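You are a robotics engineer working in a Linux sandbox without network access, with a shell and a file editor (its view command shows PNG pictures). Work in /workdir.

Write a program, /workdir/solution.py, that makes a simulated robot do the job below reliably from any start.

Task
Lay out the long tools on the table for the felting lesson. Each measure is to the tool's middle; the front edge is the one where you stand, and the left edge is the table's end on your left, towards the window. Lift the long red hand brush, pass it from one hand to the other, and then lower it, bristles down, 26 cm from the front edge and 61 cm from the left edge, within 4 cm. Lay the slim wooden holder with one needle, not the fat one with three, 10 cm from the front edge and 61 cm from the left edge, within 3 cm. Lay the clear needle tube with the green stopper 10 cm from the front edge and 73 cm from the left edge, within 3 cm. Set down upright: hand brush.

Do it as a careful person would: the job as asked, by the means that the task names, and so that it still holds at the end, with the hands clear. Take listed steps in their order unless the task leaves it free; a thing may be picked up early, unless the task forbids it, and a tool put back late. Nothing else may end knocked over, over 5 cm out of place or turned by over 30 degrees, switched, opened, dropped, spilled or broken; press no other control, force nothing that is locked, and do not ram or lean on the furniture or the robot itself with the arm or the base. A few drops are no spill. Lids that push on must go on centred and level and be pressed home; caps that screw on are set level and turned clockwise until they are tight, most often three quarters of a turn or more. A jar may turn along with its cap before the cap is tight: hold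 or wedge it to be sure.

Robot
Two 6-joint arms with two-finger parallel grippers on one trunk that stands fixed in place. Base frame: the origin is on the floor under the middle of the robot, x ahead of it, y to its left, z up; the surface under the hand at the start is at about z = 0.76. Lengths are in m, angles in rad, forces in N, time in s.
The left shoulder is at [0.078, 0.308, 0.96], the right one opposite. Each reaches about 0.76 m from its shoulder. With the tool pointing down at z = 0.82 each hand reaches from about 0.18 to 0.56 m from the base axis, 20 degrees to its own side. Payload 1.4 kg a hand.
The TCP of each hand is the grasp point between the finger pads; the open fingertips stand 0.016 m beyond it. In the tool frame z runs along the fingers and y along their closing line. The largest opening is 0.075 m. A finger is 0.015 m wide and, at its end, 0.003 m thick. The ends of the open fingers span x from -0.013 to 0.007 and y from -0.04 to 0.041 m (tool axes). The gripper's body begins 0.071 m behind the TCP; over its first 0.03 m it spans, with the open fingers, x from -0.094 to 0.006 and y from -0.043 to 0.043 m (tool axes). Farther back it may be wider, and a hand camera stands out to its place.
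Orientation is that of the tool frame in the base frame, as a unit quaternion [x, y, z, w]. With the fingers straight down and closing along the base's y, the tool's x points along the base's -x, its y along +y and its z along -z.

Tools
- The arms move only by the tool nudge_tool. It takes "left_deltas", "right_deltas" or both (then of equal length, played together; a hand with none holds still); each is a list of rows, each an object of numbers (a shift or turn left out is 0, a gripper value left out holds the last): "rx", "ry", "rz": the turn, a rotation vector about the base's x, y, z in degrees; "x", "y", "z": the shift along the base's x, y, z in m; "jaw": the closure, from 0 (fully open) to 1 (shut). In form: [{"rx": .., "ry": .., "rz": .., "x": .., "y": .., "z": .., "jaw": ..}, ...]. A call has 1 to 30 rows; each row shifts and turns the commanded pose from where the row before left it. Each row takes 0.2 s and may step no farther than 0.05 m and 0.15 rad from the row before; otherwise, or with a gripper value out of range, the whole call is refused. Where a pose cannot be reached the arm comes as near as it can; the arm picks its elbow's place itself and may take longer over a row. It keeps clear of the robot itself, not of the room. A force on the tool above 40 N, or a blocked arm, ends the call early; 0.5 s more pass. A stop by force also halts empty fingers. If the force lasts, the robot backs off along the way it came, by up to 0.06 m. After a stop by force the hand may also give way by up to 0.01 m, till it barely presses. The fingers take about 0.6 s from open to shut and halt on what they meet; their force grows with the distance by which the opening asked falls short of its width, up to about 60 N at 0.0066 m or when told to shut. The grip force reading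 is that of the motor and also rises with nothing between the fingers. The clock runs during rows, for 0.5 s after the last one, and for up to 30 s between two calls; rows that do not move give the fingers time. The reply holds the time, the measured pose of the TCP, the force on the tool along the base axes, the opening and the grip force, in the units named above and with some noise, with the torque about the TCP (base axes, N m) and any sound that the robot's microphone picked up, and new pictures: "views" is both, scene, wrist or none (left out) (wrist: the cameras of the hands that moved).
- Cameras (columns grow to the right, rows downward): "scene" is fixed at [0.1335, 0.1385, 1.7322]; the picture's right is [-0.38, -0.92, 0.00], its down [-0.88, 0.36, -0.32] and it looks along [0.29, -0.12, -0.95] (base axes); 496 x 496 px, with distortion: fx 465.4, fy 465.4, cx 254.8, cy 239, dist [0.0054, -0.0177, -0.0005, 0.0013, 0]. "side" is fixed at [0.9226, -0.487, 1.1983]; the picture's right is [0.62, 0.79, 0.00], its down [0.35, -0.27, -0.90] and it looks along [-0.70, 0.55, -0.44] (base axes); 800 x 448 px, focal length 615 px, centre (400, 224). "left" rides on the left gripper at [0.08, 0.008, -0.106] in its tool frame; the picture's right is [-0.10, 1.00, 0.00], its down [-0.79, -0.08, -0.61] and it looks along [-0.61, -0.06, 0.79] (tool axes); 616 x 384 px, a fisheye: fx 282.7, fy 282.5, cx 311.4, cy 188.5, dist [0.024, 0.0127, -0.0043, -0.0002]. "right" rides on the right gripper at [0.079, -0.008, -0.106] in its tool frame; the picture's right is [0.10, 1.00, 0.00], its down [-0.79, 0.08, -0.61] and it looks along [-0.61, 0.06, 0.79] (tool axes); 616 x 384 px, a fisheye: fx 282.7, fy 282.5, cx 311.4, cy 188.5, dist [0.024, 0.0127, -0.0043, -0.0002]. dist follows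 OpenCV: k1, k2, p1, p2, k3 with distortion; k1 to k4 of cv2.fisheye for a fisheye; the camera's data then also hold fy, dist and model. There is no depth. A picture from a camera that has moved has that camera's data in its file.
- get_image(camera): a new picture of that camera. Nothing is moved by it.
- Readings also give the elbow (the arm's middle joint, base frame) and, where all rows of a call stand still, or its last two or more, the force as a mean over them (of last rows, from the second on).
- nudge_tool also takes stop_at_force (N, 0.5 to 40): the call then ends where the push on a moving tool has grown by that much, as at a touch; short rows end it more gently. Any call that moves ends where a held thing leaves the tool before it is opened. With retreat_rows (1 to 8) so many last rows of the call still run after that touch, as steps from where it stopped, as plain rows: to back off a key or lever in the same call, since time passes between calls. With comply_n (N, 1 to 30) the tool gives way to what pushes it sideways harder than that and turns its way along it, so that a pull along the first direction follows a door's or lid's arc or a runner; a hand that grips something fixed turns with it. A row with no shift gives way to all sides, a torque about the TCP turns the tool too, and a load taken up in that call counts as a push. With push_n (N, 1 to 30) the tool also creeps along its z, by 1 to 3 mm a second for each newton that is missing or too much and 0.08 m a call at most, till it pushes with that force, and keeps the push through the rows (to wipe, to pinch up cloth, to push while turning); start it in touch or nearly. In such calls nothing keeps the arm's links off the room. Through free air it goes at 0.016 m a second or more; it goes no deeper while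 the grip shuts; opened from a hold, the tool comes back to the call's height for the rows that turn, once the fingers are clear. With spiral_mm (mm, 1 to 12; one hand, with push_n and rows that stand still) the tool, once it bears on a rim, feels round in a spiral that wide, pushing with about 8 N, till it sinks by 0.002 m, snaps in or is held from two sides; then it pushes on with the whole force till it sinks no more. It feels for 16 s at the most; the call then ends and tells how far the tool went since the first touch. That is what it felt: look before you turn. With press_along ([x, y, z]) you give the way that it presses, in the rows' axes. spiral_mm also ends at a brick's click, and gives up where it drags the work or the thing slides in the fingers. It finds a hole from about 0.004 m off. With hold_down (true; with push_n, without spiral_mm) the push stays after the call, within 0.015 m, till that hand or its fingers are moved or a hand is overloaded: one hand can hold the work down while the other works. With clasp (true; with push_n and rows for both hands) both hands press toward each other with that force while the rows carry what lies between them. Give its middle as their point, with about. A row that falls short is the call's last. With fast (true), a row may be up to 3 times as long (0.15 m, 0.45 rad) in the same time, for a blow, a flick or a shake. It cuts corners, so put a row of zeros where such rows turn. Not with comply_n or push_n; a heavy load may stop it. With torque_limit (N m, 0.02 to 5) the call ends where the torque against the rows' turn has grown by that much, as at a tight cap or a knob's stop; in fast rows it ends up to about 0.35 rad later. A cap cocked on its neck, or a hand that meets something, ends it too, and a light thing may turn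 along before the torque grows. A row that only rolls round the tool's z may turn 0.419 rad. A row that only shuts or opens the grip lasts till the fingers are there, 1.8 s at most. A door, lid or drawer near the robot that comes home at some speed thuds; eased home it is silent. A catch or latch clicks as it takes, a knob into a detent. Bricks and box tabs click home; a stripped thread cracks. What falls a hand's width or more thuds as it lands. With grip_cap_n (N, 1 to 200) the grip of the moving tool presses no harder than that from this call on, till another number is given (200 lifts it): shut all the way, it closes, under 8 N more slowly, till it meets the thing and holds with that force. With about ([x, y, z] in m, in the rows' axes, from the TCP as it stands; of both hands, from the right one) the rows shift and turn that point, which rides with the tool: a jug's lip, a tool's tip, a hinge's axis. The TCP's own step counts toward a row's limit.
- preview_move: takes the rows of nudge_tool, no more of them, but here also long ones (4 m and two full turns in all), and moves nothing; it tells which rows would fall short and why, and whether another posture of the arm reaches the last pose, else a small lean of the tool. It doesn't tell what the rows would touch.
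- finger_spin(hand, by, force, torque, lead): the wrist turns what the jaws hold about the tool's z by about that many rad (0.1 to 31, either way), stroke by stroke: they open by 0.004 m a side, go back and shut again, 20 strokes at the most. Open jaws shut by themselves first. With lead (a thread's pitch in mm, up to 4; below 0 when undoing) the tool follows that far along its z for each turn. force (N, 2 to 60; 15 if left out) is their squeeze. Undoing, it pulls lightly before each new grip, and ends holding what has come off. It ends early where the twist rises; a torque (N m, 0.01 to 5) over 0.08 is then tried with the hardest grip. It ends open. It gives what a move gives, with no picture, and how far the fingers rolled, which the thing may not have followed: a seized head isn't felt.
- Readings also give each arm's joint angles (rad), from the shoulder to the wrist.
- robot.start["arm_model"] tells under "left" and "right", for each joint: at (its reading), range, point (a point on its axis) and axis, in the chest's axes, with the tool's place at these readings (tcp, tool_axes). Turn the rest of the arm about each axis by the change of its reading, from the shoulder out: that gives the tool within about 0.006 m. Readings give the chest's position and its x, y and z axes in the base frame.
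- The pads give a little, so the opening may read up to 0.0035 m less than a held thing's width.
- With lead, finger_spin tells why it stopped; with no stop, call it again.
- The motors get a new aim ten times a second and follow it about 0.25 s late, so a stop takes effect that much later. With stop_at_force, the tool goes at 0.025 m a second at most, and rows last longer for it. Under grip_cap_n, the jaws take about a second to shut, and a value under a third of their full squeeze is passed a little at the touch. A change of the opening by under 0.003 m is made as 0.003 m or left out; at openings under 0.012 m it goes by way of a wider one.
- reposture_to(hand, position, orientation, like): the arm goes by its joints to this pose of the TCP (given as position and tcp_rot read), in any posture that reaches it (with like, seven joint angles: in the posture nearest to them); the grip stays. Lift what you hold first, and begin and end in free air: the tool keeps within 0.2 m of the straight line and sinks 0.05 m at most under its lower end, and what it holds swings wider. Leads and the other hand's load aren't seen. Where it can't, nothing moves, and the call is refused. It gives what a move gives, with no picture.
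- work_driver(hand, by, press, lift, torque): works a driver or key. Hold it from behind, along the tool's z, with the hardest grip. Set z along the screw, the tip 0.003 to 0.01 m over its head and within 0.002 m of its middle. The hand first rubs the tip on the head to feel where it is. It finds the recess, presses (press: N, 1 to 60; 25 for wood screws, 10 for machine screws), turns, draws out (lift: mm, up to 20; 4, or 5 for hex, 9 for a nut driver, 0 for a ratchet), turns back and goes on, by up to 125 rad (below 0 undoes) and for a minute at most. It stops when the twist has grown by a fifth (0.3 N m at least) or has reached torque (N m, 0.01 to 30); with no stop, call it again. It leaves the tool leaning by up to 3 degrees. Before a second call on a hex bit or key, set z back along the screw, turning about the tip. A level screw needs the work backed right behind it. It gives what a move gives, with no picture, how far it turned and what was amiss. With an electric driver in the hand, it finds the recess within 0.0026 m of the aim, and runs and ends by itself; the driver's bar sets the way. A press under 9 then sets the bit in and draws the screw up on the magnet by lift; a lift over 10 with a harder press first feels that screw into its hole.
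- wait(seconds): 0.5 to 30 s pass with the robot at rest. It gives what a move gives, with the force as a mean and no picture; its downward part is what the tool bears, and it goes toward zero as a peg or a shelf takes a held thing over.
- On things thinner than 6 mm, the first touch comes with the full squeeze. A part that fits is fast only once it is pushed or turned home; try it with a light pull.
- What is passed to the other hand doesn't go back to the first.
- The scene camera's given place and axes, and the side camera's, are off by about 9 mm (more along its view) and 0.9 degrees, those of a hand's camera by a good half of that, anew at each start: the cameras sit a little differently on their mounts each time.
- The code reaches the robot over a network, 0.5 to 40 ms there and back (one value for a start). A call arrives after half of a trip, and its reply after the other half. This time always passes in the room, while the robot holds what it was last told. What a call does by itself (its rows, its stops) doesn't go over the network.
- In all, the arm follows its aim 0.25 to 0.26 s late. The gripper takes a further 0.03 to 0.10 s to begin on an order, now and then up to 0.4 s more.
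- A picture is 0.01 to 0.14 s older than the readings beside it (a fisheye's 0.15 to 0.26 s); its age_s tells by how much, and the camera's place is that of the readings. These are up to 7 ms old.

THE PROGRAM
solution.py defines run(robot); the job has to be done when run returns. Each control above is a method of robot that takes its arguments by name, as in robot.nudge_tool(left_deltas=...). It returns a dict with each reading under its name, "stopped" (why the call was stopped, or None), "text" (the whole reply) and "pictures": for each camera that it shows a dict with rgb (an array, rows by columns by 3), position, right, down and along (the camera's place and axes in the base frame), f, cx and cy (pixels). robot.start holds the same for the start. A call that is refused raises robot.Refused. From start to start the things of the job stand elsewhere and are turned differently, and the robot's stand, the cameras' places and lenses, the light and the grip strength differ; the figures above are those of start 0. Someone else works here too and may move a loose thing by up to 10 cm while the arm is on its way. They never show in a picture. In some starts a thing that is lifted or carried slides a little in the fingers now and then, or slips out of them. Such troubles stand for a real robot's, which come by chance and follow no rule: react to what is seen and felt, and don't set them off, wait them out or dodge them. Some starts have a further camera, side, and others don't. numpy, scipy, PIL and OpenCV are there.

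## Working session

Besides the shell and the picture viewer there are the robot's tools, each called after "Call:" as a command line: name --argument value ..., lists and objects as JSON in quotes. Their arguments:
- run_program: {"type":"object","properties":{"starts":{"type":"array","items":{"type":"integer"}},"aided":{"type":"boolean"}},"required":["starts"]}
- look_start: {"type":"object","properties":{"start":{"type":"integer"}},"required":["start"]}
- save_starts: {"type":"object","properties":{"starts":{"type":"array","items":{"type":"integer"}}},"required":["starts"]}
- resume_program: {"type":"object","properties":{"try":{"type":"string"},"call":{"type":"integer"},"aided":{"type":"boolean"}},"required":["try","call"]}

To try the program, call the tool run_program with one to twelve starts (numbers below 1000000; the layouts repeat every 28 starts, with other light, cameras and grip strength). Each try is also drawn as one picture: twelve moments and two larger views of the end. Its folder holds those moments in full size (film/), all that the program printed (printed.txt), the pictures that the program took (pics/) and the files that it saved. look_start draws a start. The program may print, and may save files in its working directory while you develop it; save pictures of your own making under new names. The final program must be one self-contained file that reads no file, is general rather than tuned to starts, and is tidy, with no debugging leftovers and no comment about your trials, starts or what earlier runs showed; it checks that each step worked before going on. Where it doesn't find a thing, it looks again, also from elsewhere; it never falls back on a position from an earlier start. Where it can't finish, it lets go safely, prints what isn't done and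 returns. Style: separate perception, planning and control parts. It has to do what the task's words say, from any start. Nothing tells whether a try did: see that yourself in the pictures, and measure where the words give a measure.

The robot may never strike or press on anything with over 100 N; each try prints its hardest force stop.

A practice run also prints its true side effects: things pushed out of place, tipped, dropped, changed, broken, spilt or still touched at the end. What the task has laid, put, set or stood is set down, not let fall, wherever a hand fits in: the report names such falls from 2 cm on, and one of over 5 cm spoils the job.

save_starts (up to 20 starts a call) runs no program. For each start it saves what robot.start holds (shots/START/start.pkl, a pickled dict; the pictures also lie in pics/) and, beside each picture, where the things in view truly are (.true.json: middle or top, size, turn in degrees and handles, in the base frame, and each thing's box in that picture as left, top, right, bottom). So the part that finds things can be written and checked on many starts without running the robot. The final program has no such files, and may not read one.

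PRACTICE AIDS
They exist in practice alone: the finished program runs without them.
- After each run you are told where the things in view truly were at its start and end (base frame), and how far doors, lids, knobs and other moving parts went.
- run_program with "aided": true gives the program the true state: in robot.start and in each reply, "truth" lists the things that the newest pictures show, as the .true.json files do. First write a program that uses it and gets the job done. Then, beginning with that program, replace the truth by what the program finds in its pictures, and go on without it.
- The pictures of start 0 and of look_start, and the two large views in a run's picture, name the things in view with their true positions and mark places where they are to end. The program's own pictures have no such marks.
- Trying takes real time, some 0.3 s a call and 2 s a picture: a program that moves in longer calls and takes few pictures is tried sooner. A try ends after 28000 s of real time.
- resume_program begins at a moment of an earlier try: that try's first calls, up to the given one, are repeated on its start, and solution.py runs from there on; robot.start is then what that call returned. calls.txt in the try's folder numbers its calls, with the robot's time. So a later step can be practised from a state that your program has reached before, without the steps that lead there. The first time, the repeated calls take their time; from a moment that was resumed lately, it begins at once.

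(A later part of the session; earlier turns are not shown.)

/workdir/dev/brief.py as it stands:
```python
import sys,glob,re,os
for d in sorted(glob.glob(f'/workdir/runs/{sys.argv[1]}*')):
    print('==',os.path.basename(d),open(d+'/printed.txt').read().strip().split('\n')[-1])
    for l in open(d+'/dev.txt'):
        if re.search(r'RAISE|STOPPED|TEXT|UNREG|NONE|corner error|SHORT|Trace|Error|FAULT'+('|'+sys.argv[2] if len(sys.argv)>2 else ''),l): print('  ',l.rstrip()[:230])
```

```bash
cd /workdir/dev && python brief.py 007_start17 'PICK_UP|HAND_OVER|SET_DOWN|INSPECT|find|shut|lowered'; python brief.py 007_start3 'lowered|shut'
```

```text
== 007_start17 calls 161 sim 264.6 real 448
   [  7   11.7]   corner error [ 0.4 -6.4  0. ] [ 0.   0.  -0.2]
   [  9   25.0]   find hand brush [0.533 0.201 0.76 ] y-100.5 p0.1 r0.1  TRUE(9) [0.534 0.196 0.799] y-100.0 t0 z[0.76, 0.838]
   [  9   25.0]   find slim needle holder [ 0.376 -0.267  0.766] y-90.4 p0.0 r0.0  TRUE(9) [ 0.377 -0.267  0.766] y0.0 t90 z[0.76, 0.771]
   [  9   25.0]   find needle tube [ 0.468 -0.25   0.769] y-0.6 p0.0 r0.0  TRUE(9) [ 0.473 -0.258  0.769] y-90.0 t90 z[0.756, 0.781]
   [  9   25.0] PICK_UP left hand brush
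   [ 12   39.5]   find hand brush [0.534 0.2   0.759] y-101.2 p-0.1 r-0.0  TRUE(12) [0.534 0.196 0.799] y-100.0 t0 z[0.76, 0.838]
   [ 14   42.7]   find hand brush [0.533 0.2   0.76 ] y-100.7 p-0.1 r-0.0  TRUE(14) [0.534 0.196 0.799] y-100.0 t0 z[0.76, 0.838]
   [ 21   49.8]   lowered left [0.519 0.127 0.813] h79 l10 b0 [-0.7 -0.1 -1.1] [-0.   0.6 -0. ] lag [ 0.4 -2.1  3.8] [-0.1 -0.2  0. ] [-3.3, 1.2, 0.4]
   [ 22   51.2]   shut left 0.0357 59.2 [0.075 0.    0.052] h-180 l10 b0
   [ 22   51.2] SET_DOWN left
   [ 41   79.5]   lowered left [0.421 0.148 0.81 ] h-60 l10 b1 [-0.8 -0.1  1.6] [0.1 0.2 0.1] lag [-5.3  2.8 -3.6] [0.8 1.2 0.2] [-1.1, 0.8, -0.8]
   [ 46   84.1]   find hand brush [0.456 0.082 0.76 ] y119.6 p0.1 r-0.0  TRUE(46) [0.455 0.079 0.799] y120.0 t0 z[0.76, 0.838]
   [ 46   84.1] PICK_UP left hand brush
   [ 48   90.3]   find hand brush [0.456 0.081 0.759] y119.5 p0.1 r-0.0  TRUE(48) [0.455 0.079 0.799] y120.0 t0 z[0.76, 0.838]
   [ 50   93.5]   find hand brush [0.457 0.082 0.759] y119.7 p0.1 r-0.0  TRUE(50) [0.455 0.079 0.799] y120.0 t0 z[0.76, 0.838]
   [ 62  104.5]   lowered left [0.419 0.147 0.812] h-60 l29 b0 [-0.6  0.   0.7] [-0.1  0.3 -0.3] lag [-0.  -0.2  1.7] [-0.1 -0.2 -0.2] [-2.8, 0.1, 1.3]
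   [ 63  105.9]   shut left 0.0357 58.8 [0.075 0.    0.054] h180 l29 b0
   [ 63  105.9] HAND_OVER
   [ 76  130.2]   shut right 0.0216 58.9 [-0.055  0.     0.064] h-0 l29 b0
   [ 81  141.4] SET_DOWN right
   [ 93  155.4]   lowered right [ 0.549 -0.063  0.819] h90 l28 b0 [-1.   0.2  3.8] [ 0.2 -0.   0.1] lag [ -6.9  -9.4 -21.5] [-2.7  2.1 -0.5] [-0.3, -0.6, -3.7]
   [ 98  159.8]   find hand brush [ 0.549 -0.008  0.76 ] y89.5 p0.3 r0.2  TRUE(98) [ 0.55  -0.012  0.799] y90.0 t0 z[0.76, 0.838]
   [ 98  159.8] PICK_UP right slim needle holder
   [101  175.9]   find slim needle holder [ 0.377 -0.267  0.766] y-90.6 p0.0 r0.0  TRUE(101) [ 0.377 -0.267  0.766] y0.0 t90 z[0.76, 0.771]
   [103  178.8]   find slim needle holder [ 0.377 -0.267  0.766] y-90.8 p0.0 r0.0  TRUE(103) [ 0.377 -0.267  0.766] y0.0 t90 z[0.76, 0.771]
   [110  185.9]   lowered right [ 0.377 -0.264  0.777] h-91 l10 b0 [ 0.3  0.2 -0.6] [-0.   0.1  0. ] lag [1.1 0.3 2.3] [-0.3 -0.2  0.2] [-1.8, -1.2, 1.9]
   [111  188.9]   shut right 0.0092 35.8 [-0.003  0.     0.01 ] h-0 l10 b0
   [111  188.9] SET_DOWN right
   [126  208.5]   lowered right [ 0.385 -0.007  0.778] h-0 l10 b0 [ 0.8  0.5 -1.2] [ 0.  -0.1 -0. ] lag [0.1 0.3 4. ] [ 0.2 -0.4 -0.1] [-3.3, -2.1, 2.4]
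   [131  213.3]   find slim needle holder [ 0.386 -0.005  0.766] y0.0 p0.0 r0.0  TRUE(131) [ 0.377 -0.012  0.766] y90.0 t90 z[0.76, 0.771]
   [131  213.3] PICK_UP right needle tube
   [133  221.6]   find needle tube [ 0.467 -0.25   0.769] y-0.0 p0.0 r0.0  TRUE(133) [ 0.473 -0.258  0.769] y-90.0 t90 z[0.756, 0.781]
   [135  224.8]   find needle tube [ 0.467 -0.249  0.769] y-0.2 p0.0 r0.0  TRUE(135) [ 0.473 -0.258  0.769] y-90.0 t90 z[0.756, 0.781]
   [142  233.2]   lowered right [ 0.464 -0.249  0.777] h-0 l10 b0 [-1.  -0.9 -1. ] [-0.1  0.3  0.2] lag [-0.4  0.   3. ] [ 0.1 -0.4  0.1] [-3.3, 0.5, 1.2]
   [143  236.3]   shut right 0.017 18.1 [-0.004  0.     0.007] h-0 l10 b0
   [143  236.3] SET_DOWN right
   [151  247.1]   lowered right [ 0.383 -0.127  0.778] h-0 l10 b0 [1.1 1.  0. ] [ 0.1 -0.2  0. ] lag [1.4 0.7 2.8] [ 0.1 -0.6 -0.3] [2.8, 1.3, 0.3]
   [156  251.7]   find needle tube [ 0.388 -0.126  0.769] y-0.2 p0.0 r0.0  TRUE(156) [ 0.393 -0.133  0.769] y-90.0 t90 z[0.756, 0.781]
   [156  251.7] INSPECT
   [159  258.5]   find hand brush [ 0.549 -0.008  0.76 ] y89.2 p0.3 r0.1  TRUE(159) [ 0.55  -0.012  0.799] y90.0 t0 z[0.76, 0.838]
   [159  258.5]   find slim needle holder [ 0.848 -0.142  0.766] y-104.1 p0.0 r0.0  TRUE(159) [ 0.377 -0.012  0.766] y90.0 t90 z[0.76, 0.771]
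   [159  258.5]   find needle tube [ 0.389 -0.126  0.769] y0.5 p0.0 r0.0  TRUE(159) [ 0.393 -0.133  0.769] y-90.0 t90 z[0.756, 0.781]
   [159  258.5] RAISE Failure the slim needle holder is out of reach
== 007_start3 calls 110 sim 191.8 real 313
   [  7   12.8]   corner error [ 2.8 -1.4  0. ] [ 0.   0.  -0.2]
   [ 22   49.8]   lowered right [0.353 0.057 0.824] h69 l22 b0 [ 0.1  0.8 -0.8] [ 0.  -0.1  0.2] lag [0.5 2.1 6.6] [ 0.5 -0.3  0.1] [-0.7, -0.1, 1.2]
   [ 23   51.3]   shut right 0.0216 50.7 [-0.054  0.     0.063] h-0 l22 b0
   [ 33   71.1]   shut left 0.0358 50.3 [0.075 0.    0.053] h-180 l22 b0
   [ 50   95.8]   lowered left [0.502 0.174 0.811] h-90 l25 b0 [ 1.7 -1.3  2.2] [-0.5 -0.4 -0.1] lag [1.  1.8 1.9] [ 0.9 -0.3 -0.1] [-4.2, 0.0, 0.5]
   [ 66  121.0]   lowered left [ 0.33  -0.167  0.777] h-91 l17 b0 [ 0.8 -1.3  0.5] [-0.3 -0.1  0. ] lag [ 3.4 -1.7  7.5] [-0.6 -0.   0.3] [6.5, -8.9, 1.8]
   [ 67  123.5]   shut left 0.0094 30.7 [-0.002  0.     0.012] h-0 l17 b0
   [ 77  139.7]   lowered left [0.339 0.098 0.779] h-0 l17 b0 [ 0.2 -0.4 -1.2] [ 0.  -0.2  0.3] lag [ 1.7 -1.3  4.7] [-0.1 -0.7  0.3] [0.1, -0.4, 1.8]
   [ 93  166.6]   lowered right [ 0.417 -0.152  0.777] h0 l10 b0 [ 1.   2.  -0.1] [ 0.2 -0.2  0.3] lag [1.9 1.4 6.6] [ 0.3 -0.7  0.3] [1.5, 0.5, 3.5]
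   [ 94  169.3]   shut right 0.017 17.9 [-0.002  0.     0.008] h-0 l10 b0
   [102  179.7]   lowered right [ 0.338 -0.022  0.778] h-0 l10 b0 [-0.   0.5 -0.7] [-0.  -0.2 -0.1] lag [1.5 1.7 5.7] [ 0.4 -0.5  0. ] [-0.5, 0.1, 1.7]
```

```bash
cd /workdir; ls; ls runs; wc -l dev/src/*; cat dev/src/a_head.py dev/src/m_ctrl.py dev/src/p_kin.py
```

```text
dev
pics
runs
shots
solution.py
start0
003_start0
004_start11
004_start15
004_start22
004_start24
004_start3
004_start6
005_start3
006_start0
007_start15
007_start17
007_start2
007_start3
  113 dev/src/a_head.py
  219 dev/src/b_view.py
  156 dev/src/c_map.py
   42 dev/src/d_tips.py
  222 dev/src/e_tools.py
   71 dev/src/f_eyes.py
  220 dev/src/k_plan.py
    7 dev/src/m_ctrl.py
   52 dev/src/p_kin.py
  151 dev/src/q_rig.py
  205 dev/src/s_job.py
 1458 total
"""Lays out a hand brush, a slim needle holder and a needle tube on the craft table.

The joint readings and the cameras' given places are a few degrees off, so every picture is
first registered against a map of the table's wood grain. That gives the true pose of the
camera, and of the hand that carries it, in one frame in which the table's edges and the
tools are measured too. Poses are 4 x 4 matrices in that frame; lengths are in m.
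"""
import itertools
from dataclasses import dataclass

import cv2
import numpy as np
from scipy import ndimage
from scipy.optimize import least_squares
from scipy.spatial.transform import Rotation

HANDS = ("left", "right")
TABLE_Z = 0.76
UP = np.array([0.0, 0.0, 1.0])


class Failure(Exception):
    """A step that cannot be finished."""


class Setback(Failure):
    """A step that went wrong, and can be begun again."""


@dataclass(frozen=True)
class Tool:
    """A thing of the job. The long axis of its frame is x, and its middle is at x = y = 0."""

    name: str
    spot: tuple  # where it belongs: from the front edge, and from the left edge
    tolerance: float
    box: tuple  # two opposite corners of its bulk
    radius: float  # of the part that is gripped
    widths: tuple  # what the fingers may read when they hold it
    squeeze: float

    def distance(self, place, points):
        """How far points are from the tool's bulk when it is at a place."""
        local = apply(inverse(place), points)
        return np.linalg.norm(local - np.clip(local, *self.box), axis=-1)


BRUSH = Tool("hand brush", (0.26, 0.61), 0.04, ((-0.14, -0.019, 0.0), (0.143, 0.019, 0.075)),
             0.0175, (0.013, 0.045), 200.0)
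HOLDER = Tool("slim needle holder", (0.10, 0.61), 0.03, ((-0.05, -0.006, -0.006), (0.095, 0.006, 0.006)),
              0.006, (0.005, 0.015), 20.0)
TUBE = Tool("needle tube", (0.10, 0.73), 0.03, ((-0.052, -0.009, -0.009), (0.052, 0.009, 0.009)),
            0.009, (0.011, 0.024), 20.0)
TOOLS = (BRUSH, HOLDER, TUBE)


# ======================================================================================
# Geometry
# ======================================================================================

def pose(position=(0.0, 0.0, 0.0), yaw=0.0, pitch=0.0, roll=0.0):
    """A pose from a position and turns, in degrees, about z, then y, then x."""
    result = np.eye(4)
    result[:3, :3] = Rotation.from_euler("ZYX", [yaw, pitch, roll], degrees=True).as_matrix()
    result[:3, 3] = position
    return result


def tool_pose(position, heading, lean=0.0, bank=0.0):
    """A hand that points down, faces along heading, and leans its fingers that way."""
    return pose(position, heading, 0.0, bank) @ pose(pitch=180.0 - lean)


def apply(frame, points):
    return np.asarray(points) @ frame[:3, :3].T + frame[:3, 3]


def inverse(frame):
    return np.linalg.inv(frame)


def shifted(frame, shift):
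    return pose(shift) @ frame


def disturbed(frame, change, pivot=None):
    """The frame shifted by change[:3] and turned about pivot by the rotation vector change[3:]."""
    pivot = frame[:3, 3] if pivot is None else pivot
    motion = np.eye(4)
    motion[:3, :3] = Rotation.from_rotvec(change[3:]).as_matrix()
    motion[:3, 3] = pivot + change[:3] - motion[:3, :3] @ pivot
    return motion @ frame


def difference(start, end):
    """The shift and rotation vector that take start to end."""
    turn = Rotation.from_matrix(end[:3, :3] @ start[:3, :3].T).as_rotvec()
    return np.concatenate([end[:3, 3] - start[:3, 3], turn])


def gap(start, end):
    """The distance and the angle, in degrees, between two poses."""
    change = difference(start, end)
    return np.linalg.norm(change[:3]), np.degrees(np.linalg.norm(change[3:]))


def heading_of(direction):
    return float(np.degrees(np.arctan2(direction[1], direction[0])))


def wrapped(degrees):
    return (degrees + 180.0) % 360.0 - 180.0


# ======================================================================================
# Control
# ======================================================================================

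FULLY_OPEN = 0.075
STRETCH_RESERVE = 0.25
class Kinematics:
    """One arm's joints, solved for many tool poses at a time."""

    def __init__(self, start, hand):
        model = start["arm_model"][hand]
        chest = pose(start["chest position"])
        chest[:3, :3] = np.array(start["chest axes"]).T
        self.used = np.flatnonzero(np.linalg.norm(model["axis"], axis=1) > 0.5)
        self.home = np.array(model["at"])[self.used]
        self.limits = np.array(model["range"])[self.used]
        self.points = apply(chest, np.array(model["point"])[self.used])
        axes = np.array(model["axis"])[self.used] @ chest[:3, :3].T
        self.axes = axes / np.linalg.norm(axes, axis=1, keepdims=True)
        tool = pose(model["tcp"])
        tool[:3, :3] = Rotation.from_matrix(np.array(model["tool_axes"]).T).as_matrix()
        self.tool = chest @ tool
        self.shoulder = self.points[0]

    def forward(self, angles):
        """The tool poses, and the joints' points and axes, for rows of joint angles."""
        frames = np.tile(np.eye(4), (len(angles), 1, 1))
        points, axes = [], []
        for point, axis, turn in zip(self.points, self.axes, (angles - self.home).T):
            points.append(frames[:, :3, :3] @ point + frames[:, :3, 3])
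            axes.append(frames[:, :3, :3] @ axis)
            joint = np.tile(np.eye(4), (len(angles), 1, 1))
            joint[:, :3, :3] = Rotation.from_rotvec(np.outer(turn, axis)).as_matrix()
            joint[:, :3, 3] = point - joint[:, :3, :3] @ point
            frames = frames @ joint
        return frames @ self.tool, np.stack(points, 1), np.stack(axes, 1)

    def solve(self, targets):
        """Joint angles for the poses, and their least room to a joint's end (below 0: no reach)."""
        targets = np.reshape(targets, (-1, 4, 4))
        angles = np.tile(self.home, (len(targets), 1))
        for _ in range(25):
            tools, points, axes = self.forward(angles)
            turns = targets[:, :3, :3] @ tools[:, :3, :3].transpose(0, 2, 1)
            misses = np.hstack([targets[:, :3, 3] - tools[:, :3, 3],
                                0.2 * Rotation.from_matrix(turns).as_rotvec()])
            rates = np.concatenate([np.cross(axes, tools[:, None, :3, 3] - points), 0.2 * axes], 2)
            normal = rates @ rates.transpose(0, 2, 1) + 1e-4 * np.eye(6)
            steps = np.linalg.solve(normal, rates @ misses[:, :, None])[:, :, 0]
            angles = np.clip(angles + np.clip(steps, -0.4, 0.4), *self.limits.T)
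        room = np.minimum(angles - self.limits[:, 0], self.limits[:, 1] - angles)
        room[:, 2] -= STRETCH_RESERVE
        miss = np.linalg.norm(misses, axis=1)
        return angles, np.where(miss < 0.001, room.min(1), -1.0 - miss)

    def room(self, targets):
        return self.solve(targets)[1]
```

```bash
cd /workdir; cat dev/src/q_rig.py dev/src/s_job.py
```

```text
class Arm:
    """What one arm was told, what it reads, how far that is from the truth, and what it holds."""

    def __init__(self, start, hand):
        self.hand = hand
        self.side = 1.0 if hand == "left" else -1.0
        self.kinematics = Kinematics(start, hand)
        self.read = self.command = self.reading_in(start)
        self.width = start[f"{hand}_width"]
        self.bias = np.zeros((2, 3))  # the readings' error, in axes that swing with the arm
        self.load = None
        self.grip = None  # the hand's pose in the frame of its load

    def reading_in(self, reply):
        read = pose(reply[f"{self.hand}_position"])
        read[:3, :3] = Rotation.from_quat(reply[f"{self.hand}_tcp_rot"]).as_matrix()
        return read

    def note(self, reply):
        """Takes in new readings; a command that the arm fell far short of counts as void."""
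        self.read, self.width = self.reading_in(reply), reply[f"{self.hand}_width"]
        distance, angle = gap(self.read, self.command)
        if distance > 0.04 or angle > 9.0:
            self.command = self.read

    def bearing(self, frame):
        return heading_of(frame[:3, 3] - self.kinematics.shoulder)

    def error(self, frame=None):
        swing = pose(yaw=self.bearing(self.read if frame is None else frame))[:3, :3]
        return (self.bias @ swing.T).ravel()

    def calibrate(self, view):
        if view.registered:
            self.bias = view.error.reshape(2, 3) @ pose(yaw=self.bearing(view.read_tool))[:3, :3]

    def pose(self):
        return disturbed(self.read, self.error())

    def reading_for(self, goal):
        return disturbed(goal, -self.error(goal))

    def load_pose(self):
        return self.pose() @ inverse(self.grip)

    def path(self, start, end, pace=1.0):
        """Poses, one for each row, on an eased line; the wrist never turns across its stop."""
        ends = []
        for frame in (start, end):
            heading, bank, pitch = Rotation.from_matrix(frame[:3, :3]).as_euler("ZXY", degrees=True)
            heading = self.bearing(frame) + wrapped(heading - self.bearing(frame))
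            ends.append([*frame[:3, 3], heading, wrapped(180.0 - pitch), bank])
        change = np.subtract(ends[1], ends[0])
        rows = max(np.linalg.norm(change[:3]) / 0.028, np.abs(change[3:]).sum() / 5.2) / pace
        shares = (1.0 - np.cos(np.linspace(0.0, np.pi, int(rows + np.sqrt(rows)) + 2)[1:])) / 2
        return [tool_pose(point[:3], *point[3:]) for point in ends[0] + np.outer(shares, change)]


class Rig:
    """Moves the arms and fingers, and checks after each call that it went as meant."""

    def __init__(self, robot):
        self.robot = robot
        self.arms = [Arm(robot.start, hand) for hand in HANDS]

    def other(self, arm):
        return self.arms[1 - self.arms.index(arm)]

    def send(self, rows, **options):
        reply = self.robot.nudge_tool(**{f"{arm.hand}_deltas": rows[arm] for arm in rows}, **options)
        for arm in self.arms:
            arm.note(reply)
        for arm in self.arms:
            if arm.load is not None and not arm.load.widths[0] < arm.width < arm.load.widths[1]:
                tool, arm.load = arm.load, None
                if self.other(arm).load is None:
                    raise Setback(f"the {tool.name} is not in the {arm.hand} hand")
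        if reply["stopped"]:
            raise Setback(f"a move was stopped: {reply['stopped']}")
        return reply

    def play(self, paths):
        """Leads each arm's command through its poses, one a row."""
        for first in range(0, max(map(len, paths.values())), 30):
            count = min(30, max(map(len, paths.values())) - first)
            rows = {arm: [] for arm in paths}
            for (arm, path), index in itertools.product(paths.items(), range(first, first + count)):
                step = path[min(index, len(path) - 1)]
                change, arm.command = difference(arm.command, step), step
                values = np.concatenate([change[:3], np.degrees(change[3:])])
                rows[arm].append(dict(zip(("x", "y", "z", "rx", "ry", "rz"), values.tolist())))
            self.send(rows)

    def move(self, routes):
        """Moves arms, at the same time, through lists of true poses."""
        paths = {}
        for arm, route in routes.items():
            stops = [arm.command, *map(arm.reading_for, route)]
            paths[arm] = [step for start, end in zip(stops, stops[1:])
                          for step in arm.path(start, end, 0.7 if arm.load else 1.0)]
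        self.play(paths)

    def correct(self, arm, change):
        """Adds a change to the command, so that the lag of the soft joints is kept."""
        self.play({arm: arm.path(arm.command, disturbed(arm.command, change), 0.5)})

    def settle(self, arm, goal):
        """Brings a hand to a nearby pose by its readings."""
        for _ in range(5):
            distance, angle = gap(arm.pose(), goal)
            if distance < 0.002 and angle < 0.8:
                return
            self.correct(arm, difference(arm.pose(), goal))
        distance, angle = gap(arm.pose(), goal)
        if distance > 0.012 or angle > 6.0:
            raise Setback(f"the {arm.hand} hand does not get where it should")

    def lower(self, arm, goal, patience):
        """Sinks to a pose, or till so many steps meet resistance; returns the height that is left."""
        self.settle(arm, shifted(goal, 0.02 * UP))
        self.correct(arm, difference(arm.pose(), shifted(goal, 0.007 * UP)))
        pressed, stalls = 0.0, 0
        while stalls < patience and (height := arm.pose()[2, 3] - goal[2, 3]) > 0.0007:
            change = 0.4 * difference(arm.pose(), goal)
            change[2] = -np.clip(height, 0.002, 0.003)
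            self.correct(arm, change)
            stalled = height - (arm.pose()[2, 3] - goal[2, 3]) < 0.0007
            pressed, stalls = (pressed - change[2], stalls + 1) if stalled else (0.0, 0)
        if pressed:
            self.play({arm: [shifted(arm.command, pressed * UP)]})
        return arm.pose()[2, 3] - goal[2, 3]

    def open(self, arm, width=FULLY_OPEN):
        arm.load = None
        self.send({arm: [{"jaw": 1.0 - width / FULLY_OPEN}]})
        if arm.width < width - 0.006:
            self.send({arm: [{"x": 0.0}] * 4})
        if arm.width < width - 0.006:
            raise Setback(f"the {arm.hand} hand does not open")

    def shut(self, arm, tool, grip):
        arm.load, arm.grip = tool, grip
        self.send({arm: [{"jaw": 1.0}, {"x": 0.0}, {"x": 0.0}]}, grip_cap_n=tool.squeeze)
        if arm.load is None:
            raise Setback(f"the {arm.hand} hand missed the {tool.name}")

    def pictures_from(self, arms):
        return self.send({arm: [{"x": 0.0}] * 2 for arm in arms}, views="wrist")["pictures"]

    def scene_picture(self):
        return self.robot.get_image(camera="scene")["pictures"]["scene"]

# ======================================================================================
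# The job
# ======================================================================================

ATTEMPTS = 9
AIMED_MISS, ACCEPTED_MISS = 0.35, 0.7  # shares of a tool's tolerance


class Job:
    """The steps of the task, each followed by a check and begun again if it went wrong."""

    def __init__(self, robot):
        self.rig = Rig(robot)
        self.eyes = Eyes(self.rig)
        self.planner = None
        self.giver = None  # the hand that first lifted the brush
        self.taker = None  # the hand that it was passed to; no other takes it after that
        self.undone = list(TOOLS)

    def do(self):
        self.survey()
        for _ in range(3):
            for tool in list(self.undone):
                self.see_to(tool)
                self.undone.remove(tool)
            self.inspect()
            if not self.undone:
                return
        raise Failure("the tools do not stay in their places")

    def survey(self):
        """Maps the table, measures its edges and finds the tools."""
        for count, stand in enumerate(STANDS, 1):
            self.take_stand(stand)
            self.eyes.collect()
            if count >= 3 and self.eyes.make_map():
                break
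        else:
            raise Failure("the table's edges are not to be seen")
        self.planner = Planner(self.eyes.corner, self.eyes.places)
        self.locate(TOOLS)

    def inspect(self):
        """Looks at all tools with the hands clear, and notes those that are not in place."""
        self.take_stand(STANDS[0])
        self.locate(TOOLS)
        self.undone = [tool for tool in TOOLS if not self.is_laid(tool, ACCEPTED_MISS)]

    def is_laid(self, tool, miss):
        ready = tool is not BRUSH or (self.taker is not None and is_upright(self.eyes.places[BRUSH]))
        return ready and self.planner.miss(tool) < miss

    def see_to(self, tool):
        """Moves a tool till it is seen to be in its place."""
        moves = 0
        for attempt in range(ATTEMPTS):
            try:
                if attempt > 0:
                    self.locate([tool])
                if self.is_laid(tool, AIMED_MISS if moves < 2 else ACCEPTED_MISS):
                    return
                self.move_brush() if tool is BRUSH else self.move(tool, self.rig.arms)
                moves += 1
            except Setback as setback:
                print(f"Trying again: {setback}.")
                self.let_go()
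        raise Failure(f"the {tool.name} could not be laid")

    def locate(self, tools):
        """Looks for tools from where the hands are, and then from one stand after another."""
        for stand in (None, *STANDS):
            if stand is not None:
                self.take_stand(stand)
            views = self.eyes.look(self.rig.arms, scene=True)
            tools = [tool for tool in tools if not self.eyes.find(tool, views)]
            if not tools:
                return
        raise Failure(f"the {tools[0].name} is not to be seen")

    def move_brush(self):
        """Lifts, passes and lowers the brush; after a mishap, first stands it up within reach."""
        if self.taker is not None:
            return self.move(BRUSH, [self.taker])
        givers = self.rig.arms if self.giver is None else [self.giver]
        pairs = [(giver, self.rig.other(giver)) for giver in givers]
        plan = self.planner.plan_handover(pairs) if is_upright(self.eyes.places[BRUSH]) else None
        if plan is None:
            return self.move(BRUSH, givers)
        self.pick_up(plan.giver, BRUSH, plan.giver_grip)
        self.hand_over(plan)
        self.set_down(plan.taker)

    def move(self, tool, arms):
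        arm, grip = self.planner.plan_move(arms, tool, self.rests_for(tool))
        self.pick_up(arm, tool, grip)
        self.set_down(arm)

    def rests_for(self, tool):
        if tool is not BRUSH:
            return self.planner.rests_at_spot(tool)
        interim = self.planner.interim_rests()
        return interim if self.taker is None else self.planner.rests_at_spot(tool) + interim

    def pick_up(self, arm, tool, grip):
        """Comes down on a tool in stages, looking at each, and shuts the fingers on it."""
        self.park(self.rig.other(arm))
        for stand_off in STAND_OFFS:
            self.aim(arm, tool, grip, stand_off)
        place = self.eyes.places[tool]
        self.rig.open(arm, opening_for(tool))
        if self.rig.lower(arm, place @ grip, patience=2) > 0.008:
            raise Setback(f"the fingers do not get down beside the {tool.name}")
        taken = grip.copy()
        off = (inverse(place) @ arm.pose())[:3, 3] - grip[:3, 3]
        taken[:3, 3] += off - (off @ grip[:3, 1]) * grip[:3, 1]
        self.rig.shut(arm, tool, taken)
        if tool is BRUSH and self.giver is None:
            self.giver = arm

    def aim(self, arm, tool, grip, stand_off):
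        """Brings a hand in line with a grip, by what its own camera shows."""
        for _ in range(3):
            before = self.eyes.places[tool]
            self.rig.move({arm: transit(arm, within_reach(arm, backed(before @ grip, stand_off)))})
            if not self.eyes.find(tool, self.eyes.look([arm])):
                raise Setback(f"the {tool.name} is not where it was seen")
            distance, angle = gap(before, self.eyes.places[tool])
            if distance > 0.03 or angle > 20.0:
                raise Setback(f"the {tool.name} has moved")
            if distance < 0.012 and angle < 6.0:
                return

    def hand_over(self, plan):
        """Lifts the brush to where the hands meet, and opens the first once the second holds it."""
        giver, taker = plan.giver, plan.taker
        meeting = plan.meeting @ giver.grip
        self.rig.move({giver: [raised(giver, giver.pose(), meeting[2, 3]), meeting]})
        for stand_off in STAND_OFFS:
            goal = backed(giver.load_pose() @ plan.taker_grip, stand_off)
            self.rig.move({taker: [within_reach(taker, goal)]})
            self.check_grip(giver, self.rig.arms)
        self.rig.settle(taker, giver.load_pose() @ plan.taker_grip)
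        self.rig.shut(taker, BRUSH, plan.taker_grip)
        self.taker = taker
        self.rig.open(giver)
        self.back_off(giver)
        self.check_grip(taker, self.rig.arms)
        self.park(giver)

    def check_grip(self, arm, lookers):
        """Measures anew how the brush sits in a hand."""
        grip = self.eyes.grip_on_brush(arm, self.eyes.look(lookers, scene=True))
        if grip is not None:
            arm.grip = grip

    def set_down(self, arm):
        """Carries what a hand holds to its rest, lowers it onto the table and lets go of it."""
        tool = arm.load
        rest = self.planner.plan_rest(arm, self.rests_for(tool))
        goal = rest @ arm.grip
        height = goal[2, 3] + self.planner.plan_lift(arm, rest)
        self.rig.move({arm: [raised(arm, arm.pose(), height), raised(arm, goal, height), shifted(goal, 0.04 * UP)]})
        if tool is BRUSH:
            self.check_grip(arm, self.rig.arms)
            self.rig.lower(arm, shifted(rest @ arm.grip, -0.003 * UP), patience=2)
        else:
            self.eyes.look([arm])
            self.rig.lower(arm, shifted(goal, 0.0015 * UP), patience=1)
        self.eyes.places[tool] = rest
        self.rig.open(arm, opening_for(tool))
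        self.back_off(arm)
        self.rig.open(arm)

    def back_off(self, arm):
        near, far = (backed(arm.pose(), distance) for distance in sorted(STAND_OFFS))
        self.rig.move({arm: [near, within_reach(arm, far)]})

    def take_stand(self, stand):
        self.rig.move({arm: transit(arm, goal) for arm, goal in zip(self.rig.arms, stand)})

    def park(self, arm):
        goal = STANDS[0][self.rig.arms.index(arm)]
        if gap(arm.pose(), goal)[0] > 0.03:
            self.rig.move({arm: transit(arm, goal)})

    def let_go(self):
        """Takes the empty hands away; sets down what is still held, and takes that hand away too."""
        for arm in sorted(self.rig.arms, key=lambda arm: arm.load is not None):
            if arm.load is not None:
                self.set_down(arm)
            self.rig.open(arm)
            if arm.pose()[2, 3] < TRANSIT_Z + 0.04:
                self.back_off(arm)
            self.park(arm)


def run(robot):
    job = Job(robot)
    try:
        job.do()
        print("Done: all three tools were seen in their places.")
    except (Failure, robot.Refused) as failure:
        print(f"Stopping: {failure}. Not done: {', '.join(tool.name for tool in job.undone)}.")
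        job.let_go()
```

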